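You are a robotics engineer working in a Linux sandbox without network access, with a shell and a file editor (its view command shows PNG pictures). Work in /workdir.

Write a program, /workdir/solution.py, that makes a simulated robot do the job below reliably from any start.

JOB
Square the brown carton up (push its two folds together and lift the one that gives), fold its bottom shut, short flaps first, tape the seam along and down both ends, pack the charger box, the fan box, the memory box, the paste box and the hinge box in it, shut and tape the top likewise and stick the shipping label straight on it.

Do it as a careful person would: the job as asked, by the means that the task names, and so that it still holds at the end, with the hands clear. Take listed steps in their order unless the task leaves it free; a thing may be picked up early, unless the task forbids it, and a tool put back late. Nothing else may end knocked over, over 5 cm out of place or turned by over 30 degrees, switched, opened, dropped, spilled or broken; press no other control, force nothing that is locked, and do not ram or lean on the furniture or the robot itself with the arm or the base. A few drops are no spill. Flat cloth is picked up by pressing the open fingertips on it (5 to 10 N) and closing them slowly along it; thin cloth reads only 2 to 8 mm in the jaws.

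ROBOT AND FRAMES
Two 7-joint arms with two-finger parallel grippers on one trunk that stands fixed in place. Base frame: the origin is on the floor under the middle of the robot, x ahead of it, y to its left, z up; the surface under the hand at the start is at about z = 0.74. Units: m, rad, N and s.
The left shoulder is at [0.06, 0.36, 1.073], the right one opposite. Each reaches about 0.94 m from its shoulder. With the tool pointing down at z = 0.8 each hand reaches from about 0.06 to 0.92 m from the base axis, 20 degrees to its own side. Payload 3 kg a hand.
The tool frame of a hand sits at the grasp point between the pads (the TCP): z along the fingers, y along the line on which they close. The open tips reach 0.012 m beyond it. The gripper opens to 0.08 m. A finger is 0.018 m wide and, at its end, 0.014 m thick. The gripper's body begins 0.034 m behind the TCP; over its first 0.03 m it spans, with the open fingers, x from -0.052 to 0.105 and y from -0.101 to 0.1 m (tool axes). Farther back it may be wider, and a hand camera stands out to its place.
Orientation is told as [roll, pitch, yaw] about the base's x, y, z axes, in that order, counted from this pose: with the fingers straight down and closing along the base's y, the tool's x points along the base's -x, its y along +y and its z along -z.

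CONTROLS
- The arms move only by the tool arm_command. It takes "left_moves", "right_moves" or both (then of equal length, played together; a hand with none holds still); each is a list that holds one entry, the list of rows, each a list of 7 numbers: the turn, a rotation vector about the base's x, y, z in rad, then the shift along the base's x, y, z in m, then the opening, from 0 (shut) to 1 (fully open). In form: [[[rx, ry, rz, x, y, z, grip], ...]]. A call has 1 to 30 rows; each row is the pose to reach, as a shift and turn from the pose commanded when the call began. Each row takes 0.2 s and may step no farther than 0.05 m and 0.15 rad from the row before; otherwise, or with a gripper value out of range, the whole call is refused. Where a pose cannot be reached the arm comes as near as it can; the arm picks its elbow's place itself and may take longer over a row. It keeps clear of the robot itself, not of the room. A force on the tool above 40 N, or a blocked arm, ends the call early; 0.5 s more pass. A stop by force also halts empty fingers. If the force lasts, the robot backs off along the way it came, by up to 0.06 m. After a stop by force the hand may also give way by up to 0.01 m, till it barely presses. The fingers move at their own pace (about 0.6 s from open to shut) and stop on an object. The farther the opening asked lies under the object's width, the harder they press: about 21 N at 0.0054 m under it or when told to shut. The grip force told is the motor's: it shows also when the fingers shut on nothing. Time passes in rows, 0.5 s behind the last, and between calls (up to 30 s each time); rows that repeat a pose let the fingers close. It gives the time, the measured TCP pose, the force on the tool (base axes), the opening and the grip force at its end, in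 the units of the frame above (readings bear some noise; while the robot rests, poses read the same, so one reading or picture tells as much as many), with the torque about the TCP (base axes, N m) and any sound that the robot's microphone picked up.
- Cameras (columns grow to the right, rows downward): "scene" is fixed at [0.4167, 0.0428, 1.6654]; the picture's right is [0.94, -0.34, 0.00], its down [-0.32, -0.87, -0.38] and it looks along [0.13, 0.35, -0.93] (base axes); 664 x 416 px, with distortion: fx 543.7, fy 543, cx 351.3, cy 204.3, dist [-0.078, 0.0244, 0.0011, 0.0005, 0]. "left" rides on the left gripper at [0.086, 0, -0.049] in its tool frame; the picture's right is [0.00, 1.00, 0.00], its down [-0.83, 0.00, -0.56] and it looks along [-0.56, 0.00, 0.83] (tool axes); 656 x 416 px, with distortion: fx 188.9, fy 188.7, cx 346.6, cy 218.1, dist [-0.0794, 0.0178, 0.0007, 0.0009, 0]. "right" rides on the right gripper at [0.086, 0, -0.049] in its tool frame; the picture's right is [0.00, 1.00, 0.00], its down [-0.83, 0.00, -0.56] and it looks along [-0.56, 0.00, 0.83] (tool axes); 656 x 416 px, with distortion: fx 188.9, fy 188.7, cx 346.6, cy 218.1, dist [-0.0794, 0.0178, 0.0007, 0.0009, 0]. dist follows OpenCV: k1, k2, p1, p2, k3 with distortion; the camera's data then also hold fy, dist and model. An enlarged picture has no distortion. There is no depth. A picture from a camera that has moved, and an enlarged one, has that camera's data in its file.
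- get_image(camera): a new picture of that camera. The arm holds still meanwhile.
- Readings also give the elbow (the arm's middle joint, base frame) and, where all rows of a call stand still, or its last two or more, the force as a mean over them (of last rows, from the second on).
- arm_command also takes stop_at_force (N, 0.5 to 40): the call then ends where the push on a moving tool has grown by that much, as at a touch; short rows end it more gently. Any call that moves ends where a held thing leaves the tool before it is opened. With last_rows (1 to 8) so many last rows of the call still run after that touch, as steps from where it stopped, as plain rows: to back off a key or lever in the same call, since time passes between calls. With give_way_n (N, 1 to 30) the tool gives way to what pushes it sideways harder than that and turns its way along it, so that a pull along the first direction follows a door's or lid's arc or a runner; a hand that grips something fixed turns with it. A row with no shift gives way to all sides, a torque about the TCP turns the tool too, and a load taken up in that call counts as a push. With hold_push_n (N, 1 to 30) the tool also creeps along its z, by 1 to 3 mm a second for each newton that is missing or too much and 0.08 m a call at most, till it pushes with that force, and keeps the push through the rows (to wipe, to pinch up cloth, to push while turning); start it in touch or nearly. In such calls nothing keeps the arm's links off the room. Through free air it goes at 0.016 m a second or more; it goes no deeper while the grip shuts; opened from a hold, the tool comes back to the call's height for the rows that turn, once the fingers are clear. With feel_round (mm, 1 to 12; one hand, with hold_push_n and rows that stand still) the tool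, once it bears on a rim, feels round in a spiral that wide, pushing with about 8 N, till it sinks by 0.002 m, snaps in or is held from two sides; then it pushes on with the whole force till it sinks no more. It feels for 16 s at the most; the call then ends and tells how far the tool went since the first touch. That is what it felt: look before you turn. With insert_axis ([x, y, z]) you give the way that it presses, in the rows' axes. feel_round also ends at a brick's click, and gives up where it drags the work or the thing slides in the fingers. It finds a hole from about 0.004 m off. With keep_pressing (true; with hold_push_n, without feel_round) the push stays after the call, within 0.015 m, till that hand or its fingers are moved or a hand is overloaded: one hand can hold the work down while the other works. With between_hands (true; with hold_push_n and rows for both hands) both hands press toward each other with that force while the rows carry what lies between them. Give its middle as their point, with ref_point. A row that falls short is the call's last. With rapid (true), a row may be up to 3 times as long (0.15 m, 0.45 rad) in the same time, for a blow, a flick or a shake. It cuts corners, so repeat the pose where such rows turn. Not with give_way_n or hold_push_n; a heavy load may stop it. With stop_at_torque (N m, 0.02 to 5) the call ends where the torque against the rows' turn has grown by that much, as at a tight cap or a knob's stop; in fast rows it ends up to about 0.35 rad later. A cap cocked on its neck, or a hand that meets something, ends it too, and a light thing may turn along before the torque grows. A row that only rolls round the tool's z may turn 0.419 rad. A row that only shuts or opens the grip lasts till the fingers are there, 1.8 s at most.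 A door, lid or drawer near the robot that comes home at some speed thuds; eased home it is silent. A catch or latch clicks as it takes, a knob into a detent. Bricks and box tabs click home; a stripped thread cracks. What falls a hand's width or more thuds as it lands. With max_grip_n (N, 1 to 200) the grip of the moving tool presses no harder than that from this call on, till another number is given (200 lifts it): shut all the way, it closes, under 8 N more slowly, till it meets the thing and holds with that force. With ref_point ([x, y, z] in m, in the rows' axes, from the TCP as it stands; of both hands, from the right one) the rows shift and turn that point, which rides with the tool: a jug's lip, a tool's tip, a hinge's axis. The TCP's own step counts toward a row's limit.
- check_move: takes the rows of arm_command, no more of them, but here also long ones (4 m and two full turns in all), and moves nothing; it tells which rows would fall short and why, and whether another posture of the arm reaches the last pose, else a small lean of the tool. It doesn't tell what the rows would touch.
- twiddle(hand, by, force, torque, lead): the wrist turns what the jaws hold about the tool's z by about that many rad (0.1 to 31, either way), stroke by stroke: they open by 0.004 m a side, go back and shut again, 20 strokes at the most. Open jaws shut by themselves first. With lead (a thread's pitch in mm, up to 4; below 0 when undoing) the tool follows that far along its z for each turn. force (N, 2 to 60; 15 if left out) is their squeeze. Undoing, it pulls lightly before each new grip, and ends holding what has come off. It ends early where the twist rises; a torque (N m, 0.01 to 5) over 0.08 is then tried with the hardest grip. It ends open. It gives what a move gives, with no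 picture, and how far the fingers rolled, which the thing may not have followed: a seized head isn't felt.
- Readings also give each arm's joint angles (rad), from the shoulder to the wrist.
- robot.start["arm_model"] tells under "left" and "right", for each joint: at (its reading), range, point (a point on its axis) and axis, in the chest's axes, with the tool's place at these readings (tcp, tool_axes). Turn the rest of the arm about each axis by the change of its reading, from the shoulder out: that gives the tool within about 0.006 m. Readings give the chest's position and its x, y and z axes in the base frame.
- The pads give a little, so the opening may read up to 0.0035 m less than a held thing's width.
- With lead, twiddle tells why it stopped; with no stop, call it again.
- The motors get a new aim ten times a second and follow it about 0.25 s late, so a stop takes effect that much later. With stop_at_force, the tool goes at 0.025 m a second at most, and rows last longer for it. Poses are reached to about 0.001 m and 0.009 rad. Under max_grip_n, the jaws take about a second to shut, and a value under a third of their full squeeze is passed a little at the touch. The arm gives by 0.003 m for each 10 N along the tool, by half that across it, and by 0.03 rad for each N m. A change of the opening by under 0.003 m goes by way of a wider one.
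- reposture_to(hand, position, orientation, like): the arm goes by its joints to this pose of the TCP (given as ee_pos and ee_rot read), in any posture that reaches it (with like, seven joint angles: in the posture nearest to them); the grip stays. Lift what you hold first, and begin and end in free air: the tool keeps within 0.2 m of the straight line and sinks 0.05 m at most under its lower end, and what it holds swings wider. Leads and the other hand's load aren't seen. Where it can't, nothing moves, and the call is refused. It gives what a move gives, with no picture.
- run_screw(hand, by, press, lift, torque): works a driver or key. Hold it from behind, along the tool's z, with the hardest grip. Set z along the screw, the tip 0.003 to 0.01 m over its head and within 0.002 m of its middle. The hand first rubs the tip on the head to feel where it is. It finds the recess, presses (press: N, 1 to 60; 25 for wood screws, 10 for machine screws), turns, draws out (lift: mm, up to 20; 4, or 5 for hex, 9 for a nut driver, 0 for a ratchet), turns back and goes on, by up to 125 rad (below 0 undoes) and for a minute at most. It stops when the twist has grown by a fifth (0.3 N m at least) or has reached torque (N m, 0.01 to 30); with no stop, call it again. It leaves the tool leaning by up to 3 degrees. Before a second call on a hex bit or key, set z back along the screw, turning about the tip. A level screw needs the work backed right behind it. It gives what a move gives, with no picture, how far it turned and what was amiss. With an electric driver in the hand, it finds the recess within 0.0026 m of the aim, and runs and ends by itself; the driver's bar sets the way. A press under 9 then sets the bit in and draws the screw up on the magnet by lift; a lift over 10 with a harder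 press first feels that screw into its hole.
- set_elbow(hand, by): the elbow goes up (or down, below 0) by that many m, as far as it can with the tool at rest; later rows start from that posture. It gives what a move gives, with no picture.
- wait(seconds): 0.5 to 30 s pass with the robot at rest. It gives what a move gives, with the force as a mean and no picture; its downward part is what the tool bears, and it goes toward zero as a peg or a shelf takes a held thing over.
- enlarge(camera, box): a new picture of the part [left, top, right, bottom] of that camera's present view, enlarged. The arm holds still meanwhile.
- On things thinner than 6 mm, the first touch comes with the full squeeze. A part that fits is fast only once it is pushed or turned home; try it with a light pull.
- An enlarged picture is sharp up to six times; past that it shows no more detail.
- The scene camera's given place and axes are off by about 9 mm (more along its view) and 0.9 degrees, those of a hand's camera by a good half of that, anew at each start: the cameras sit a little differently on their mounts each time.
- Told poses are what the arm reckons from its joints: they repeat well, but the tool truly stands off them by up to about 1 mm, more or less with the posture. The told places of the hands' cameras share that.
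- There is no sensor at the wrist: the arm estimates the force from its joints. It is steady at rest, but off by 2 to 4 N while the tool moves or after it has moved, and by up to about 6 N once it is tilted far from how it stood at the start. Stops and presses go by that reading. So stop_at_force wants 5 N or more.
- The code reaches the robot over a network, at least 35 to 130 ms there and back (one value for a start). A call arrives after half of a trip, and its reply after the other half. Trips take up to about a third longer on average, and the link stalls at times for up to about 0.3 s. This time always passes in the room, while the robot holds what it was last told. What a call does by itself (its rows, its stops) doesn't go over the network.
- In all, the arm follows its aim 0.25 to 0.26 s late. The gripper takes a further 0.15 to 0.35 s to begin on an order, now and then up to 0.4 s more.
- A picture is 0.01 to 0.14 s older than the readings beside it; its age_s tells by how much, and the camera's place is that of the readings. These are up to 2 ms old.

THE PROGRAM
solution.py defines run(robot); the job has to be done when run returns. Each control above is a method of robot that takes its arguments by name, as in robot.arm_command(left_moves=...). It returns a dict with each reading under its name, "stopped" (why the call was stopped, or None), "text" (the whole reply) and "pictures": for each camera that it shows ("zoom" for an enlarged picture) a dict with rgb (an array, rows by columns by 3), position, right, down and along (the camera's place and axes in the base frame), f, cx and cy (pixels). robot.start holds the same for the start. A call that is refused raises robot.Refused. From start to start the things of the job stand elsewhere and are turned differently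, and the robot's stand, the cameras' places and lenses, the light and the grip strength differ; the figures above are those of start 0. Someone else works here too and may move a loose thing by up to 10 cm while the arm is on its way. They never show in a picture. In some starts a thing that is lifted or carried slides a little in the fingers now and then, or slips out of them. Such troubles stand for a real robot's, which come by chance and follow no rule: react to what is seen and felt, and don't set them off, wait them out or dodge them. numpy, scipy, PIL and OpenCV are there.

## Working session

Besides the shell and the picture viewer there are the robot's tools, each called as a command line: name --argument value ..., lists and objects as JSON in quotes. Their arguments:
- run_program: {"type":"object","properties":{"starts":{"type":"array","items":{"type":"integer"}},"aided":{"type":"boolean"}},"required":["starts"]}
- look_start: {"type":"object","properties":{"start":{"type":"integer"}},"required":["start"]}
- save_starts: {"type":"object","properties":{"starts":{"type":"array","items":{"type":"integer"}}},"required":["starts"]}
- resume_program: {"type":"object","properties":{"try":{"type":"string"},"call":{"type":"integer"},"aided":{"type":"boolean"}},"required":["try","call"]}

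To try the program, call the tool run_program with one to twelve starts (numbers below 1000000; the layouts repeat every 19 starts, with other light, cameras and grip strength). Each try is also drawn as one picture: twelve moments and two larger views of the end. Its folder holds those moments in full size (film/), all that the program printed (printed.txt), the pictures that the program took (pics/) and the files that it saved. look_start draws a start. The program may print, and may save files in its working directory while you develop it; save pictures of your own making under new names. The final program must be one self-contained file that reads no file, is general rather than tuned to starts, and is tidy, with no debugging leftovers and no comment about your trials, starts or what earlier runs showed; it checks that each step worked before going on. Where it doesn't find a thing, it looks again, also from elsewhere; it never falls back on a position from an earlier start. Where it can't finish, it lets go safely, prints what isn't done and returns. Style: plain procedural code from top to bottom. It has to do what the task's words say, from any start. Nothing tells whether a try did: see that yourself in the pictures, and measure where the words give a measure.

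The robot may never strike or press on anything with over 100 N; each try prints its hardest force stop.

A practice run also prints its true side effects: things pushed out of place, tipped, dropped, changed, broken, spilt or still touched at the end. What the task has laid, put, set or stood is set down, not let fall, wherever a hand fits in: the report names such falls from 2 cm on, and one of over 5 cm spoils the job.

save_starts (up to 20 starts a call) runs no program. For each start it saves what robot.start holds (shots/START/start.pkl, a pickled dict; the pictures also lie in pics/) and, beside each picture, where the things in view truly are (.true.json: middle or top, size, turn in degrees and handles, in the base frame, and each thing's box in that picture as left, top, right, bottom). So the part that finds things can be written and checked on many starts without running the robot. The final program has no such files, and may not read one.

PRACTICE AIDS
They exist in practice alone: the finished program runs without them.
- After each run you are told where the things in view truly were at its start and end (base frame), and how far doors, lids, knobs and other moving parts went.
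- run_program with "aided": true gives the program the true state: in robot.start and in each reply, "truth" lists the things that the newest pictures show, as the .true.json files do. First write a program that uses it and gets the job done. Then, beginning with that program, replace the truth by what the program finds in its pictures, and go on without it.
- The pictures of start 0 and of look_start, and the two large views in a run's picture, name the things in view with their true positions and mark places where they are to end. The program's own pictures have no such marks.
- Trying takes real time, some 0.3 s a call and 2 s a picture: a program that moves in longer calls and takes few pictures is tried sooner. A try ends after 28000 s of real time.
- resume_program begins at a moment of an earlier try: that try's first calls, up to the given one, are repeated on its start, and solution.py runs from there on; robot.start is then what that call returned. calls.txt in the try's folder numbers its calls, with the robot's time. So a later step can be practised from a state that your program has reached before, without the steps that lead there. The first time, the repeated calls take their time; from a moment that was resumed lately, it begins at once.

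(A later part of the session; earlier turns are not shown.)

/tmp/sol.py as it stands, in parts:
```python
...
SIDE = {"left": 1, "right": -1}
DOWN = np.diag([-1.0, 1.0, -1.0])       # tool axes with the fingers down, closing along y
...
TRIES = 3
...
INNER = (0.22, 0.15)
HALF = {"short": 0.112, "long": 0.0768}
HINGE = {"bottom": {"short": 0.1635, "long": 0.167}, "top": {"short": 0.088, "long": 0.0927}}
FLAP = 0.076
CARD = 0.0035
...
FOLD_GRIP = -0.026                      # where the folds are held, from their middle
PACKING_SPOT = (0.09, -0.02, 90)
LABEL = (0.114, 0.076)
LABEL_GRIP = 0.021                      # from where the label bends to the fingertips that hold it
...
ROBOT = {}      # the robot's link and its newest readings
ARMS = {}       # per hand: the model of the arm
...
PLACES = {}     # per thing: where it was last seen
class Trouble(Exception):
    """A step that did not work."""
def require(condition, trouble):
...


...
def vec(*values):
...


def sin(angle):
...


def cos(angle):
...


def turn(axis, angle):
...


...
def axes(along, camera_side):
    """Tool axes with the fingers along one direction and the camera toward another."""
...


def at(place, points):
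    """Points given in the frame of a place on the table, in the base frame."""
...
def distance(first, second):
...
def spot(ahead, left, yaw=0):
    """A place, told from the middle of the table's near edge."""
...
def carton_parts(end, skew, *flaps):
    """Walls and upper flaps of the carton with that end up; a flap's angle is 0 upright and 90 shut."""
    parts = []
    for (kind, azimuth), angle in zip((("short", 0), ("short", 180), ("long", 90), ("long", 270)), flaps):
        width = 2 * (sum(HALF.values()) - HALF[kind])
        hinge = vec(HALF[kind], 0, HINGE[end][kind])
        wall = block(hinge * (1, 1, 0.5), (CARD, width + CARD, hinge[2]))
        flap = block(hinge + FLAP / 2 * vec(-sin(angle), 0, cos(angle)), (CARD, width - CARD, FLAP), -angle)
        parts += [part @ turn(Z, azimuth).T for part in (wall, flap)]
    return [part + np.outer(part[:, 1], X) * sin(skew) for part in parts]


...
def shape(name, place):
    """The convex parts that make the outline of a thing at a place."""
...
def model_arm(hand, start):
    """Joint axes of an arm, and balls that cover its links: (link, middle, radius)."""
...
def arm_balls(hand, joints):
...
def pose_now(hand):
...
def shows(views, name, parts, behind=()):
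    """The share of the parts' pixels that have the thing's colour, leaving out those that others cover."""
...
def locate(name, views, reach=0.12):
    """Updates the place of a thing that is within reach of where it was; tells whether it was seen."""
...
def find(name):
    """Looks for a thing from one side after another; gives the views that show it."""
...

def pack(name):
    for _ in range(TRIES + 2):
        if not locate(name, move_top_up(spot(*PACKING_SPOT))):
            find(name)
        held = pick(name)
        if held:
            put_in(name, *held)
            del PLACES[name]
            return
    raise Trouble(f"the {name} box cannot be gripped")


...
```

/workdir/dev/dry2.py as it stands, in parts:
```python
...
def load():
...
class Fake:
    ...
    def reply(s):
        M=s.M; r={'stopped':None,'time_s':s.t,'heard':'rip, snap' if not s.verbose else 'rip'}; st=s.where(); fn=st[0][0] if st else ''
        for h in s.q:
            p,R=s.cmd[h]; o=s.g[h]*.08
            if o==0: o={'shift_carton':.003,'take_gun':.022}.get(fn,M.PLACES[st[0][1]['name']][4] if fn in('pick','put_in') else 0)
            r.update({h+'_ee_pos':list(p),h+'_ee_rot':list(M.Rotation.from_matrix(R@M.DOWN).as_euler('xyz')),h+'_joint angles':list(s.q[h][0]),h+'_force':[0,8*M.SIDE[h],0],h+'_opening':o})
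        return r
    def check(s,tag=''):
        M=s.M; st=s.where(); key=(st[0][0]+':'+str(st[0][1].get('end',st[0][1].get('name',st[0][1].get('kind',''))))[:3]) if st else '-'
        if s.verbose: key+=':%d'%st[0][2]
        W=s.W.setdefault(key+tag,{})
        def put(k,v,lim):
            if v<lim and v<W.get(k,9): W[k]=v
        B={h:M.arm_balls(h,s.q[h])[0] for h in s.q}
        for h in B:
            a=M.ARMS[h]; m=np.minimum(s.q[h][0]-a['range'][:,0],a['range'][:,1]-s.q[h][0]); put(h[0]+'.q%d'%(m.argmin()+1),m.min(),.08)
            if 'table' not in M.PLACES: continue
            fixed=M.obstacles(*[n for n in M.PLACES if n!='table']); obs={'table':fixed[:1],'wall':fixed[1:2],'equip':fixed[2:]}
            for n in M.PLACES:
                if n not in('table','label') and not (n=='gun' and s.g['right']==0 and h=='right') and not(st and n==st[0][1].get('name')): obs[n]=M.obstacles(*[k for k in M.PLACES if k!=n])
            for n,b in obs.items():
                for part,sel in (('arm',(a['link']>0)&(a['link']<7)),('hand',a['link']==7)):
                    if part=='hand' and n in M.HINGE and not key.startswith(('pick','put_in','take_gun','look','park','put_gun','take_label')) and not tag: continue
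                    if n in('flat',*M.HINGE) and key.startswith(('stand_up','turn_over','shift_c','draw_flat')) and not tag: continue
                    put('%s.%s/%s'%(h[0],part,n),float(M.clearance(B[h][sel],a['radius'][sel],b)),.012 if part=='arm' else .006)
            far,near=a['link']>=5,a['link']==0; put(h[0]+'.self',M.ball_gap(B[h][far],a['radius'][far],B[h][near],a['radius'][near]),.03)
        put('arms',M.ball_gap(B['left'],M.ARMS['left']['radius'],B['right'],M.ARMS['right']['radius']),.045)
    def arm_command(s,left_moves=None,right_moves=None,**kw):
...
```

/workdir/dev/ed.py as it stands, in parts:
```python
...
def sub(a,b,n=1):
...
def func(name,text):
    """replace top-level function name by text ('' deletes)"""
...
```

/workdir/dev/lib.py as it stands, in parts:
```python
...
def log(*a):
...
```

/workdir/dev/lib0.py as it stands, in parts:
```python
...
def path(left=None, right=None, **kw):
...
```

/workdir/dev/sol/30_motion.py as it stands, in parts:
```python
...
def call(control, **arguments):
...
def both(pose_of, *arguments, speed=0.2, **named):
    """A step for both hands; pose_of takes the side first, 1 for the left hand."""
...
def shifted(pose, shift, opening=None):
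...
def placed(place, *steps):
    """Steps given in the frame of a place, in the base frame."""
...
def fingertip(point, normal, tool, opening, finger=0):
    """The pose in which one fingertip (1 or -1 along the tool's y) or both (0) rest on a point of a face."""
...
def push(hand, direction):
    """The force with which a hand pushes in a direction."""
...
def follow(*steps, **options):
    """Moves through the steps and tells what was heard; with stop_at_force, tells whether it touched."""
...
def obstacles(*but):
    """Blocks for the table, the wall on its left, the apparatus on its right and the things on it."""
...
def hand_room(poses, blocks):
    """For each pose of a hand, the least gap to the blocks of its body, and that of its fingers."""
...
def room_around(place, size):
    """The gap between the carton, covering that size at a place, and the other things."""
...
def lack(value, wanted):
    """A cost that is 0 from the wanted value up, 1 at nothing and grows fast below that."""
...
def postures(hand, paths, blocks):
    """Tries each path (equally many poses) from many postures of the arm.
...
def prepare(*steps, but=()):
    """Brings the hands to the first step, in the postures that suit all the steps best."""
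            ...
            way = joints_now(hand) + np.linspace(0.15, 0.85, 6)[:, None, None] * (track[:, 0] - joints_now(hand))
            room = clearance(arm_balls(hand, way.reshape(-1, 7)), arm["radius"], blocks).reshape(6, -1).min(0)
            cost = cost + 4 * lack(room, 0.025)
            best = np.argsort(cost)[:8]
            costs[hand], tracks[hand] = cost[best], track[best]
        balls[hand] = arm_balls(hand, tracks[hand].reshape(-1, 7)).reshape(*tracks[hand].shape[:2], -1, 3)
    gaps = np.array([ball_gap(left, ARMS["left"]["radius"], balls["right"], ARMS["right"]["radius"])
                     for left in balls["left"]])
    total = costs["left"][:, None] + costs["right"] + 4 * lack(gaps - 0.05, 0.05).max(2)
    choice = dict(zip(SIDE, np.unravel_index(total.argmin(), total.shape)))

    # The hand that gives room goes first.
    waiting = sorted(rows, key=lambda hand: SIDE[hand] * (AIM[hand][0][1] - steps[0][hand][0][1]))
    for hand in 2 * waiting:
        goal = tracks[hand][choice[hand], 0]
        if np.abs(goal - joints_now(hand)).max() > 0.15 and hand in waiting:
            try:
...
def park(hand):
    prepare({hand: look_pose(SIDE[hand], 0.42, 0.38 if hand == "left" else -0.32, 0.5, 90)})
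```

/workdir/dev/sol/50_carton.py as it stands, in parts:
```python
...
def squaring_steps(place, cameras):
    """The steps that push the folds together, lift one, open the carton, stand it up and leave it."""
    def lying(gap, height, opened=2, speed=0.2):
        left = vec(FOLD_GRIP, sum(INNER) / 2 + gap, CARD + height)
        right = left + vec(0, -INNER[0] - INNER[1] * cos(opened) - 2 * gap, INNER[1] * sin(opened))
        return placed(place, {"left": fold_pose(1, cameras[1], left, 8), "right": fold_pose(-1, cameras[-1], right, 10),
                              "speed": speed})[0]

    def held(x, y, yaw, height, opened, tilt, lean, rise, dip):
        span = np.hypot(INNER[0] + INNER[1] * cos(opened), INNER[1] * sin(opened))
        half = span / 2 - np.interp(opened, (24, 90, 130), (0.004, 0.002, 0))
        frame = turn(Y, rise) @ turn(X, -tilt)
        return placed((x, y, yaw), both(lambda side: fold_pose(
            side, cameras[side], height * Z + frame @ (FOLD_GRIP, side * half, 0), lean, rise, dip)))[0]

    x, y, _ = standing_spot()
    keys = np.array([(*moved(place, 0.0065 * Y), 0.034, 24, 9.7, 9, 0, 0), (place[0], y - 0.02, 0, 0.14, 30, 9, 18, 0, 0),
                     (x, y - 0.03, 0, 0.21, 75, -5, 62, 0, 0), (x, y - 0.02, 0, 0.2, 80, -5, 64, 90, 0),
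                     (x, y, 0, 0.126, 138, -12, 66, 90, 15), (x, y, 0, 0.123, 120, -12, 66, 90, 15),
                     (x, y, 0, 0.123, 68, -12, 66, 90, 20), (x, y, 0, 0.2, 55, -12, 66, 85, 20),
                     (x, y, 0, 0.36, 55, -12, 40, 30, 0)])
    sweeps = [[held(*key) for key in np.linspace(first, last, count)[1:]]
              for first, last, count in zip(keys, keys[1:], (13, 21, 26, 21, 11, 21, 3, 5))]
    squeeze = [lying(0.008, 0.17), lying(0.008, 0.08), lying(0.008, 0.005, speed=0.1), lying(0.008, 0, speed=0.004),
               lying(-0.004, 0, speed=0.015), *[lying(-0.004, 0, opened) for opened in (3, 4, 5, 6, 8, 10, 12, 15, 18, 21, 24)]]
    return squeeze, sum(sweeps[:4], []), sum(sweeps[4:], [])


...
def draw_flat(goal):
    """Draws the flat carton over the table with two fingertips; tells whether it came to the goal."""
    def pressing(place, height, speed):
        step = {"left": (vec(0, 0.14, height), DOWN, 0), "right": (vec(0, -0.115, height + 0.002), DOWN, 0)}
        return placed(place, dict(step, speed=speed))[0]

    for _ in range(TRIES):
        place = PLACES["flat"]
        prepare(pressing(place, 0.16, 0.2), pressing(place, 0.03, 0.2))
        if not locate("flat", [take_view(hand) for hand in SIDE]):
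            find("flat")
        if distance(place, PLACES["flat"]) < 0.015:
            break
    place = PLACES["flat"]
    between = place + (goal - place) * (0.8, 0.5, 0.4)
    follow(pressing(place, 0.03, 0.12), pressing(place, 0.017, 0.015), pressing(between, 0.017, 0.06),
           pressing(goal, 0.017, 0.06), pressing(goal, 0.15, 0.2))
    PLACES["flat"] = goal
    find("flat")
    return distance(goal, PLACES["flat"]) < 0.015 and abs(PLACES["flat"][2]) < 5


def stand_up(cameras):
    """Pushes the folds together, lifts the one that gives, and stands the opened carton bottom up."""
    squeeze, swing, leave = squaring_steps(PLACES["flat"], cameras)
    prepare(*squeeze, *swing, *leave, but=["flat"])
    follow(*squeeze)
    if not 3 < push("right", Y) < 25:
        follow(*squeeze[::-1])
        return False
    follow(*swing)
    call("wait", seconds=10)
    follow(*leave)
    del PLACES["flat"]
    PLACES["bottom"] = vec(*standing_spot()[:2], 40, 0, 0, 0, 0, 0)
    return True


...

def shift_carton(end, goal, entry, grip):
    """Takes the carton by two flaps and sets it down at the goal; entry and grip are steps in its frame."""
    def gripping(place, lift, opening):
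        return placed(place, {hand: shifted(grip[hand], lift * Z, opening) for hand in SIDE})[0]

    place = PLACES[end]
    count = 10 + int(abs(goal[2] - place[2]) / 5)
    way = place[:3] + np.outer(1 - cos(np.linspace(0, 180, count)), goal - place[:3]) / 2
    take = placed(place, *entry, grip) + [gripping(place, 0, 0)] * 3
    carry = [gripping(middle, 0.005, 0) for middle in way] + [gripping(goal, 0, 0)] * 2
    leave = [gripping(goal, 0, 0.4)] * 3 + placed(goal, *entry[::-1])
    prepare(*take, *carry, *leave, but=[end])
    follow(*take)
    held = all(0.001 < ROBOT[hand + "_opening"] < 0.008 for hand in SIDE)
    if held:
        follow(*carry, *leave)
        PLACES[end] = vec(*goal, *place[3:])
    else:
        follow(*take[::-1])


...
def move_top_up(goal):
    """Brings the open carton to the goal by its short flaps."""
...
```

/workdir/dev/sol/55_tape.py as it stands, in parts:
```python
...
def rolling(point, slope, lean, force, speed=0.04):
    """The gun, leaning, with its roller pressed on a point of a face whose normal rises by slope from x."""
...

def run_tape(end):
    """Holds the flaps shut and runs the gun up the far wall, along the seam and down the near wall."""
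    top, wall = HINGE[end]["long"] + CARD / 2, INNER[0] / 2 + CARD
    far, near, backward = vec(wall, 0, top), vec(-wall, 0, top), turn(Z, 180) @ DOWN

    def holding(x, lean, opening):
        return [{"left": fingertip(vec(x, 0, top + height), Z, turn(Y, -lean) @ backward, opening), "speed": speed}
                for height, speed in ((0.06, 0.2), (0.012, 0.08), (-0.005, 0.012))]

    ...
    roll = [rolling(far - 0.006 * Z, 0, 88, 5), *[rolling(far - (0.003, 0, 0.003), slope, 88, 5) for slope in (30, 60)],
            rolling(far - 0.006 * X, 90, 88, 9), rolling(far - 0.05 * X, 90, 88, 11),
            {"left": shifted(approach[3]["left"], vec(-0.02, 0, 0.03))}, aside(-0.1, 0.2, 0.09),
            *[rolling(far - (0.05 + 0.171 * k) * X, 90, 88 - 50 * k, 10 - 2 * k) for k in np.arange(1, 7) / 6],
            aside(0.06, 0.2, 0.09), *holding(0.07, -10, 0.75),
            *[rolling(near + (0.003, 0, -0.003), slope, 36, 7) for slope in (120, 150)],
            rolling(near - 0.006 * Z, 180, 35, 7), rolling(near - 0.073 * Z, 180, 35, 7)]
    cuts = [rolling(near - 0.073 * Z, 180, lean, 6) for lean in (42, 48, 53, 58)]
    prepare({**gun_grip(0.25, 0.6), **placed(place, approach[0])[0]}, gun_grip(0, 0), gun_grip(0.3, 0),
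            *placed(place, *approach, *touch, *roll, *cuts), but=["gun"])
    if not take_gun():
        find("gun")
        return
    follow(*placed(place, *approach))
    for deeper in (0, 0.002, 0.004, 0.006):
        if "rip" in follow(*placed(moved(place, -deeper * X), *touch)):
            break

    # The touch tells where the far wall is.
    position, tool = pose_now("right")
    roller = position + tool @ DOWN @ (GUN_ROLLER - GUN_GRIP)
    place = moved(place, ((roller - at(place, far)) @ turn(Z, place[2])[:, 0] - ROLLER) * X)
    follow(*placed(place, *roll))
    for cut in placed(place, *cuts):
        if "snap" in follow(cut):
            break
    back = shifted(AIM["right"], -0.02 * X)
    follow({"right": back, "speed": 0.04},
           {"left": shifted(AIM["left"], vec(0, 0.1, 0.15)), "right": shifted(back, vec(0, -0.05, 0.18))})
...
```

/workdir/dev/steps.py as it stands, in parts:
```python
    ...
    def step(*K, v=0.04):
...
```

```bash
cd /workdir && grep -h "out of reach" runs/*/log.txt | cut -c1-420 | sort | uniq | head; cat > /tmp/aa.py <<'EOF'
import sys,re; sys.path.insert(0,'/workdir/dev'); sys.argv=['x','13']
from dry2 import *
M=load(); R=Fake(M,13,False)
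for h in M.SIDE: M.model_arm(h,R.start)
for f in sorted(glob.glob('/workdir/runs/0[0-3]*/log.txt')):
    Q={}; 
    for l in open(f):
        m=re.match(r'#(\d+) (?:t\d+|repost) (\w).* q \[([^\]]*)\]',l)
        if m: Q.setdefault(int(m[1]),{})[m[2]]=np.array(m[3].split(),float); n=int(m[1])
        if 'out of reach' in l: Q[n]['short']=1
    q={}; o=[]
    for n in Q:
        q.update(Q[n])
        if 'l' in q and 'r' in q:
            a,b=M.arm_balls('left',q['l'][None])[0],M.arm_balls('right',q['r'][None])[0]; r=M.ARMS['left']['radius']; D=np.linalg.norm(a[:,None]-b,axis=2)-r[:,None]-r; i,j=np.unravel_index(D.argmin(),D.shape)
            if D.min()<.075 or 'short' in Q[n]: o.append('#%d %.0f(%d/%d)%s'%(n,D.min()*1000,M.ARMS['left']['link'][i],M.ARMS['left']['link'][j],'SHORT'*('short' in Q[n])))
    if o: print(f[14:17],*o)
EOF
python3 /tmp/aa.py
```

```text
     left hand out of reach, approached as far as the arm can row 18 (row 18: the arm would meet the other arm; short by 0.008 m and 0.105 rad)
     left hand out of reach, approached as far as the arm can row 5 (row 5: the arm would meet the other arm; short by 0.005 m and 0.0 rad)
     right hand out of reach, approached as far as the arm can row 1 (row 1: joint 2, 7 at its end (1 is at the shoulder); short by 0.005 m and 0.017 rad)
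     right hand out of reach, approached as far as the arm can row 1 (row 1: joint 5, 6 at its end (1 is at the shoulder); short by 0.005 m and 0.035 rad)
     right hand out of reach, approached as far as the arm can row 1 (row 1: joint 7 at its end (1 is at the shoulder); short by 0.003 m and 0.14 rad)
     right hand out of reach, approached as far as the arm can row 1 (row 1: joint 7 at its end (1 is at the shoulder); short by 0.004 m and 0.14 rad)
     right hand out of reach, approached as far as the arm can row 1 (row 1: joint 7 at its end (1 is at the shoulder); short by 0.005 m and 0.14 rad)
     right hand out of reach, approached as far as the arm can row 4 (row 4: joint 5, 6 at its end (1 is at the shoulder); short by 0.009 m and 0.035 rad)
     right hand out of reach, approached as far as the arm can row 4 (row 4: joint 7 at its end (1 is at the shoulder); short by 0.034 m and 0.0 rad)
004 #1 44(7/7) #3 37(7/7) #5 39(7/7) #7 43(7/7) #9 43(7/7) #12 41(7/7) #13 40(7/7)
006 #18 8(5/5) #19 22(5/5)
007 #7 128(7/7)SHORT #22 66(5/7) #25 58(5/7)SHORT #28 61(5/7)SHORT #31 60(5/7)SHORT #34 59(5/7)SHORT
010 #1 48(7/7) #2 40(7/7) #3 44(7/7) #4 43(7/7) #5 41(7/7)
011 #2 263(3/3)SHORT #3 265(3/3)SHORT #6 265(3/3)SHORT #7 220(3/3)SHORT #8 270(3/3)SHORT #9 51(5/6) #10 57(5/6) #12 12(3/6) #13 56(3/6) #15 62(7/7) #18 75(7/7) #21 57(3/6)
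012 #31 63(7/7) #32 62(7/7) #33 61(7/7) #34 57(7/7) #35 58(7/7) #40 53(7/7) #43 63(7/7) #46 61(7/7)
013 #60 54(5/5) #62 6(5/5)SHORT
015 #51 62(7/7) #52 64(7/7) #54 58(7/7) #57 74(7/7)
016 #64 27(7/5)
017 #66 42(7/5) #67 31(7/5) #68 31(7/5)
019 #84 70(5/7)
020 #103 11(3/5)SHORT
028 #217 74(3/6) #218 47(3/6) #222 47(3/6) #231 57(7/7) #233 65(7/7) #235 63(7/7) #238 73(7/7)
030 #257 72(7/7) #269 67(5/7)
```

```bash
cd /workdir && python3 - <<'EOF'
import sys; sys.path.insert(0,'dev')
from ed import *
s=open('dev/sol/50_carton.py').read()
i=s.index('def shift_carton(')
s=s[:i]+'''# ---------------------------------------------------------------- moving the standing carton

def best_place(places, steps_at):
    """The place where the carton has room and the arms can best make their steps; the first is preferred."""
    blocks = obstacles(*HINGE)
    costs = np.array([8 * lack(room_around(place, INNER), 0.025) + 15 * distance(place, places[0]) for place in places])
    steps = [steps_at(place) for place in places]
    for hand in SIDE:
        paths = [[step[hand] for step in some if hand in step] for some in steps]
        costs += postures(hand, paths, blocks)[0].min(1) + [8 * lack(hand_room(path, blocks)[0].min(), 0.015) for path in paths]
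    return places[costs.argmin()]


def work_spot(end):
    steps = [*pinch_steps(end, -40), *short_flap_steps(end, 35 * (end == "top"))[0][::4],
             *long_flap_steps(end, 40 * (end == "top"))[0][::6], *sum(tape_steps(end), [])]
    places = [spot(ahead, left) for ahead in (0.135, 0.115, 0.155, 0.175) for left in (-0.075, -0.11, -0.04, 0)]
    return best_place(places, lambda place: placed(place, *steps))


def packing_spot():
    along, across = ([*pinch_steps("top", -25), *spread_steps(kind, 0)[0][::3]] for kind in ("long", "short"))
    places = [spot(ahead, left) for ahead in (0.085, 0.1, 0.115, 0.13) for left in (-0.02, -0.04, -0.06, 0)]
    return best_place(places, lambda place: placed(place, *along) + placed(place + CROSSWISE, *across))


def pinch_steps(end, angle):
    """Steps that take two flaps between the fingers: the bottom's long ones, or the top's short ones at that angle."""
    def long(side, lift):
        return vec(side * 0.07, side * HALF["long"], HINGE[end]["long"] + 0.058 + lift), turn(Y, side * 12) @ DOWN, 0.5

    def short(side, angle, opening, lift=0):
        point = vec(side * (HALF["short"] - 0.062 * sin(angle)), 0, HINGE[end]["short"] + 0.062 * cos(angle) + lift)
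        return point, axes(-vec(side * sin(22), 0, cos(22)), side * Y), opening

    if end == "bottom":
        return [both(long, 0.09), both(long, 0)]
    return [both(short, min(angle, -12), 0.7, 0.11), both(short, min(angle, -12), 0.7), both(short, -22, 0.3)]


def move_carton(end, goal):
    """Carries the carton by two flaps to the goal, unless it stands there; gives the last views of it."""
    def gripping(place, lift, opening):
        return placed(place, {hand: shifted(steps[-1][hand], lift * Z, opening) for hand in SIDE})[0]

    for _ in range(TRIES + 1):
        views = find(end)
        place = PLACES[end]
        if distance(place, goal) < 0.016 and abs(place[2] - goal[2]) < 6:
            return views
        steps = pinch_steps(end, place[4:6].mean())
        shares = (1 - cos(np.linspace(0, 180, 10 + int(abs(goal[2] - place[2]) / 5)))) / 2
        take = placed(place, *steps) + [gripping(place, 0, 0)] * 3
        carry = [gripping(place[:3] + share * (goal - place[:3]), 0.005, 0) for share in shares] + [gripping(goal, 0, 0)] * 2
        leave = [gripping(goal, 0, 0.5)] * 3 + placed(goal, *pinch_steps(end, (place[4:6].mean() - 22) / 2)[-2::-1])
        prepare(*take, *carry, *leave, but=[end])
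        follow(*take)
        if all(0.001 < ROBOT[hand + "_opening"] < 0.008 for hand in SIDE):
            follow(*carry, *leave)
            PLACES[end] = vec(*goal, *place[3:])
        else:
            follow(*take[::-1])
    raise Trouble("the carton does not come to its place")


def turn_over(goal):
    """Takes the carton between both hands by its long walls and sets it down on its bottom."""
    def holding(place, height, angle, lean, gap, speed=0.2):
        return placed(place, both(lambda side: fingertip(
            vec(0, side * (HALF["long"] + CARD / 2 + gap), height), side * Y,
            turn(Y, angle) @ axes(-vec(0, side * cos(lean), sin(lean)), -Z), 1), speed=speed))[0]

    place, height, squeeze = PLACES["bottom"][:3], HINGE["bottom"]["long"] - 0.058, -0.004
    middle = vec(place[0], spot(0, -0.095)[1], 0)
    take = [holding(place, height + 0.14, 0, 40, 0.07), holding(place, height + 0.02, 0, 18, 0.02),
            holding(place, height, 0, 18, 0.012), holding(place, height, 0, 18, squeeze, 0.015)]
    swing = [holding(place, height + 0.04, 0, 12, squeeze), holding(middle, 0.2, 0, 6, squeeze),
             *[holding(middle, 0.2, angle, 0, squeeze) for angle in (0, 90, 180)],
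             *[holding(middle + k * (goal - middle), 0.2 - 0.13 * k, 180, -28 * k, squeeze) for k in (0.25, 0.5, 0.75, 1)],
             holding(goal, 0.06, 180, -28, squeeze, 0.015), holding(goal, 0.06, 180, -28, 0.008, 0.02),
             holding(goal, 0.1, 180, -28, 0.03), holding(goal, 0.26, 180, -60, 0.05)]
    prepare(*take, *swing, but=["bottom"])
    follow(*take)
    if push("left", -Y) + push("right", Y) < 6:
        follow(*take[::-1])
    else:
        follow(*swing)
        PLACES["top"] = vec(*goal, -PLACES.pop("bottom")[3], 0, 0, 0, 0)


# ---------------------------------------------------------------- flaps

def flap_pose(side, end, kind, angle, face, radius, lean, opening, lift=0, out=0):
    """A hand whose fingertip lies on a flap's outer face (1) or inner face (-1), at a radius from its hinge."""
    outward = side * (X if kind == "short" else Y)
    tool = axes(-sin(lean) * outward - cos(lean) * Z, side * Y)
    normal = face * (cos(angle) * outward + sin(angle) * Z)
    point = ((HALF[kind] + out - radius * sin(angle)) * outward + (HINGE[end][kind] + lift + radius * cos(angle)) * Z
             + CARD / 2 * normal)
    return fingertip(point, normal, tool, opening, np.sign(-outward @ tool[:, 1]) if kind == "short" else 0)


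def short_flap_steps(end, spread):
    def pose(side, angle, lift=0, out=0):
        return flap_pose(side, end, "short", angle, 1, np.interp(angle, (60, 130), (0.047, 0.035)),
                         np.interp(angle, (-20, 30, 90, 150), (8, 20, 20, 14)), np.clip(0.7 + angle / 60, 0, 1), lift, out)

    out = 0.01 + FLAP * sin(spread)
    fold = [both(pose, angle) for angle in np.linspace(-20, 151, 16)]
    return ([both(pose, -20, 0.09, out), both(pose, -20, -0.01, out), *fold],
            [both(pose, 125), both(pose, 90), both(pose, 30, 0.09)])


def long_flap_steps(end, spread):
    def pose(side, angle, lift=0, out=0):
        return flap_pose(side, end, "long", angle, 1, np.interp(angle, (45, 75), (0.06, 0.038)),
                         np.interp(angle, (-20, 0, 60), (15, 25, 45)), 0.4, lift, out)

    out = 0.005 + FLAP * sin(spread)
    fold = [both(pose, angle) for angle in (*range(-20, 91, 5), 94, 98)]
    return ([both(pose, -20, 0.09, out), both(pose, -20, -0.02, out), *fold],
            [both(pose, 90), both(pose, 70), both(pose, 45), both(pose, 20, 0.08)])


def spread_steps(kind, angle):
    def pose(side, angle, lift=0):
        lean = np.interp(angle, (-80, -25), (0 if kind == "short" else 12, 24))
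        return flap_pose(side, "top", kind, angle, -1, 0.059, lean, 0.5, lift)

    bend = [both(pose, now) for now in np.linspace(angle + 12, SPREAD[kind], 9)]
    return [both(pose, angle + 12, 0.09), *bend], [both(pose, -60), both(pose, -40, 0.01), both(pose, -40, 0.1)]


def flaps_up(views, end, kind, angle):
    """Whether a flap of that kind shows at about that angle."""
    place = PLACES[end].copy()
    place[FLAPS[kind]] = angle
    parts = shape(end, place)
    walls = np.vstack(parts[:4])
    behind = [walls, *parts[FLAPS["long"]]] if kind == "short" else [walls]
    return max(shows(views, end, [flap], behind) for flap in parts[FLAPS[kind]]) > 0.7


def fold_shut(end):
    """Folds the flaps in and holds them till their creases keep the short ones level and the long ones leaning in."""
    move_carton(end, work_spot(end))
    for attempt in range(TRIES + 1):
        require(attempt < TRIES, "the short flaps do not stay down")
        fold, leave = short_flap_steps(end, max(-PLACES[end][FLAPS["short"]].min(), 0))
        push_flaps(end, fold, 22, leave)
        PLACES[end][FLAPS["short"]] = 90
        if not flaps_up(find(end), end, "short", 0):
            break
    fold, leave = long_flap_steps(end, max(-PLACES[end][FLAPS["long"]].min(), 0))
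    require(push_flaps(end, fold, 10, leave) < 0.004, "the long flaps do not shut")
    PLACES[end][FLAPS["long"]] = AJAR


def push_flaps(end, bend, seconds, leave):
    """Bends two flaps, holds them and leaves; tells how far above the first step of leaving the hands were held."""
    bend, leave = placed(PLACES[end], *bend), placed(PLACES[end], *leave)
    prepare(*bend, *leave)
    follow(*bend)
    call("wait", seconds=seconds)
    gap = max(pose_now(hand)[0][2] - leave[0][hand][0][2] for hand in SIDE)
    follow(*leave)
    return gap


def open_for_packing():
    """Stands the carton on its taped bottom, crosswise, with its flaps spread out of the hands' way."""
    goal = packing_spot()
    for _ in range(TRIES):
        if "bottom" in PLACES:
            find("bottom")
            turn_over(goal - (0, 0.02, 0))
    require("top" in PLACES, "the carton cannot be held")
    find("top")
    for kind in ("long", "short"):
        bend, leave = spread_steps(kind, PLACES["top"][FLAPS[kind]].max())
        push_flaps("top", bend, 1, leave)
        PLACES["top"][FLAPS[kind]] = SPREAD[kind] / 2
        move_carton("top", goal + CROSSWISE)
'''
open('dev/sol/50_carton.py','w').write(s)
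sub('''PACKING_SPOT = (0.09, -0.02, 90)
''','''FLAPS = {"short": slice(4, 6), "long": slice(6, 8)}     # in the carton's place, and among its parts
SPREAD = {"short": -90, "long": -82}    # how far the top flaps are bent outward; half of it stays
AJAR = 53                               # where long flaps rest after they were held shut
CROSSWISE = np.array([0, 0, 90])
''')
sub('''    return [part + np.outer(part[:, 1], X) * sin(skew) for part in parts]''','''    return [part + np.outer(part[:, 1], X) * sin(skew) for part in parts[::2] + parts[1::2]]''')
func('standing_spot','''
def standing_spot(flat):
    return spot(np.clip(flat[0] - spot(0.01, 0)[0], 0.07, 0.11), -0.06)
''')
sub('standing_spot()\n','standing_spot(place)\n')
sub('''    del PLACES["flat"]
    PLACES["bottom"] = vec(*standing_spot()[:2], 40''','''    PLACES["bottom"] = vec(*standing_spot(PLACES.pop("flat"))[:2], 40''')
sub('''        step = {"left": (vec(0, 0.14, height), DOWN, 0), "right": (vec(0, -0.115, height + 0.002), DOWN, 0)}
''','''        step = {"left": fingertip(vec(0.04, 0.11, height), Z, turn(X, -15) @ turn(Y, 15) @ DOWN, 0),
                "right": fingertip(vec(-0.03, -0.12, height + 0.002), Z, turn(X, 10) @ DOWN, 0)}
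''')
sub('''    follow(pressing(place, 0.03, 0.12), pressing(place, 0.017, 0.015), pressing(between, 0.017, 0.06),
           pressing(goal, 0.017, 0.06), pressing(goal, 0.15, 0.2))''','''    follow(pressing(place, 0.02, 0.12), pressing(place, 0.0055, 0.015), pressing(between, 0.0055, 0.06),
           pressing(goal, 0.0055, 0.06), pressing(goal, 0.15, 0.2))''')
sub('prepare(pressing(place, 0.16, 0.2), pressing(place, 0.03, 0.2))','prepare(pressing(place, 0.16, 0.2), pressing(place, 0.01, 0.2), pressing(goal, 0.01, 0.2), pressing(goal, 0.15, 0.2))')
s=open('dev/sol/55_tape.py').read()
a=s.index('def run_tape'); b=s.index('    prepare({**gun_grip')
s=s[:a]+'''def tape_steps(end):
    """Steps that hold the flaps shut, touch the far wall, roll along the seam and down the near wall, and cut."""
    top, wall = HINGE[end]["long"] + CARD / 2, INNER[0] / 2 + CARD
    far, near, backward = vec(wall, 0, top), vec(-wall, 0, top), turn(Z, 180) @ DOWN

    def holding(x, lean, opening):
        return [{"left": fingertip(vec(x, 0, top + height), Z, turn(Y, -lean) @ backward, opening), "speed": speed}
                for height, speed in ((0.06, 0.2), (0.012, 0.08), (-0.005, 0.012))]

    def aside(x, y, height):
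        return {"left": (vec(x, y, top + height), backward, 0.55)}

    approach = [aside(-0.04, 0.06, 0.14), *holding(-0.085, 20, 0.55),
                rolling(far + (0.035, 0, 0.06), 0, 88, 0, 0.2), rolling(far + (0.015, 0, -0.052), 0, 88, 0, 0.2)]
    touch = [rolling(far - 0.052 * Z, 0, 88, 4.5, 0.02), rolling(far - 0.044 * Z, 0, 88, 4.5)]
    roll = [rolling(far - 0.006 * Z, 0, 88, 5), *[rolling(far - (0.003, 0, 0.003), slope, 88, 5) for slope in (30, 60)],
            rolling(far - 0.006 * X, 90, 88, 9), rolling(far - 0.05 * X, 90, 88, 11),
            {"left": shifted(approach[3]["left"], vec(-0.005, 0.02, 0.025))}, aside(-0.06, 0.12, 0.07), aside(0, 0.2, 0.09),
            *[rolling(far - (0.05 + 0.171 * k) * X, 90, 88 - 50 * k, 10 - 2 * k) for k in np.arange(1, 7) / 6],
            aside(0.06, 0.2, 0.09), *holding(0.07, -10, 0.75),
            *[rolling(near + (0.003, 0, -0.003), slope, 36, 7) for slope in (120, 150)],
            rolling(near - 0.006 * Z, 180, 35, 7), rolling(near - 0.073 * Z, 180, 35, 7)]
    return approach, touch, roll, [rolling(near - 0.073 * Z, 180, lean, 6) for lean in (42, 48, 53, 58)]


def run_tape(end):
    place = PLACES[end]
    approach, touch, roll, cuts = tape_steps(end)
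'''+s[b:]
open('dev/sol/55_tape.py','w').write(s)
sub('((roller - at(place, far)) @','((roller - at(place, (INNER[0] / 2 + CARD) * X)) @')
sub('''        if not locate(name, move_top_up(spot(*PACKING_SPOT))):''','''        if not locate(name, move_carton("top", station)):''')
sub('''def pack(name):
''','''def pack(name):
    station = PLACES["top"][:3]
''')
sub('lack(gaps - 0.05, 0.05)','lack(gaps - 0.02, 0.06)')
sub('''0.42, 0.38 if hand == "left" else -0.32, 0.5, 90)''','''0.36, 0.38 if hand == "left" else -0.32, 0.58, 90)''')
EOF
sed -i "s/M.ARMS\['right'\]\['radius'\]),.045)/M.ARMS['right']['radius']),.03)/; s/key.startswith(('stand_up','turn_over','shift_c','draw_flat'))/key.startswith(('stand_up','turn_over','move_c','draw_flat','push_f'))/; s/'shift_carton'/'move_carton'/" dev/dry2.py
time HIDE=put_in,take_gun,put_gun python3 dev/dry2.py all | sed 's/: [0-9]* calls.*//'
```

```text
== 0
  look:~: arms 24
  stand_up:~: l.q4 80
  stand_up:: l.q4 62
  run_tape:bot: l.q4 47
  run_tape SHORT: left 9
  push_flaps:top~: arms 10
  push_flaps:top: arms 10
  run_tape:top: l.q4 56
  take_label:: l.q5 54
== 1
  look:~: l.hand/wall -1
  turn_over:~: l.arm/wall -3
  turn_over:: l.arm/wall -4
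  move_carton:top~: arms 20
== 2
  stand_up:~: l.q4 63
  stand_up:: l.q4 49
  turn_over:~: l.arm/wall -3
  turn_over:: l.arm/wall -4
  move_carton:top~: arms 19
  take_label:~: l.q4 75
  take_label:: l.q4 75
== 3
  look:~: l.hand/wall -1
  turn_over:~: l.arm/wall -3
  turn_over:: l.arm/wall -4 l.hand/feeder 6
Stopped: no hand reaches the hinge box. Not done: packing the hinge box, folding the top, taping the top, sticking the label on.
== 4
  turn_over:~: l.arm/wall -3
  turn_over:: l.arm/wall -4
== 5
  look:~: r.q5 0
  draw_flat:: l.hand/feeder -6
  stand_up:~: l.q4 21
  stand_up:: l.q4 6 l.hand/feeder 2 r.hand/gun -5
  run_tape:bot: l.q4 36 r.q5 24
  run_tape SHORT: left 39
  pick:mem: l.hand/top -0
  run_tape:top~: l.hand/top -21 l.arm/wall -27
  run_tape:top: l.arm/wall -27 l.q4 0 l.self 23 l.q3 28 r.q5 49
  take_label:~: arms -22
  take_label:: arms -27
== 6
  stand_up:~: l.q4 63
  stand_up:: l.q4 49 l.q7 72
  turn_over:~: l.arm/wall -3
  turn_over:: l.arm/wall -4
  move_carton:top~: arms 19
  take_label:~: arms 9
  take_label:: arms 6
== 7
  stand_up:: l.q4 69 l.q7 74
  turn_over:~: l.arm/wall -3
  turn_over:: l.arm/wall -4 l.hand/feeder -10
  move_carton:top~: arms 19
  take_label:~: arms -25
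  take_label:: arms -30
== 8
  look:~: l.hand/wall -1
  turn_over:~: l.arm/wall -3
  turn_over:: l.arm/wall -4
  move_carton:top~: arms 20
== 9
  look:~: arms 27
  draw_flat:: l.hand/feeder -2
  run_tape:bot: l.q4 36
  run_tape SHORT: left 10
  turn_over:~: l.arm/wall -3
  turn_over:: l.arm/wall -4
  run_tape:top: l.q4 66
== 10
  stand_up:~: l.q4 63
  stand_up:: l.q4 49 l.q7 72
  turn_over:~: l.arm/wall -3
  turn_over:: l.arm/wall -4
  move_carton:top~: arms 19
  take_label:~: arms 12
  take_label:: arms 8
== 11
  push_flaps:bot: arms 24
  turn_over:~: l.arm/wall -3
  turn_over:: l.arm/wall -4
  push_flaps:top~: arms 18
  push_flaps:top: arms 23
== 12
  look:~: l.hand/wall -13 arms 26 r.q5 0
  stand_up:~: l.q4 21
  stand_up:: l.q4 6 l.hand/feeder 4 r.hand/gun -1
  run_tape:bot: l.q4 38
  run_tape SHORT: left 26
  pick:mem: l.hand/top -5
  run_tape:top~: l.hand/top -22
  run_tape:top: l.q4 9 l.q7 0 r.q5 10
  take_label:~: arms 3
  take_label:: arms -0
== 13
  stand_up:~: l.q4 63
  stand_up:: l.q4 49
  turn_over:~: l.arm/wall -3
  turn_over:: l.arm/wall -4
  move_carton:top~: arms 20
== 14
  look:~: arms 26
  run_tape:bot: l.q4 35
  run_tape SHORT: left 10
  turn_over:~: l.arm/wall -3
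  turn_over:: l.arm/wall -4
  run_tape:top: l.q4 66
== 15
  stand_up:~: l.q4 63
  stand_up:: l.q4 49
  turn_over:~: l.arm/wall -3
  turn_over:: l.arm/wall -4
  move_carton:top~: arms 20
== 16
  look:~: arms 26 r.q5 0
  stand_up:: r.hand/gun 4
  run_tape:bot: l.q4 39
  run_tape SHORT: left 26
  run_tape:top~: l.hand/top -22
  run_tape:top: l.q4 9 l.q7 0 r.q5 11
  take_label:~: l.q4 67
  take_label:: l.q4 67
== 17
  look:~: l.hand/wall 3
  look SHORT: right 4
  draw_flat:: l.hand/feeder -12
  push_flaps:bot~: arms 29
  push_flaps:bot: arms 9
  turn_over:~: l.arm/wall -3
  turn_over:: l.arm/wall -4
  push_flaps:top~: arms 3
  push_flaps:top: arms 3
  move_carton:top: arms 24
  pick:hin: r.arm/top -16
== 18
  turn_over:~: l.arm/wall -3
  turn_over:: l.arm/wall -4
  move_carton:top~: arms 19
  pick:mem: l.hand/leaflet 3
real	4m8.586s
user	7m50.430s
sys	0m3.402s
```

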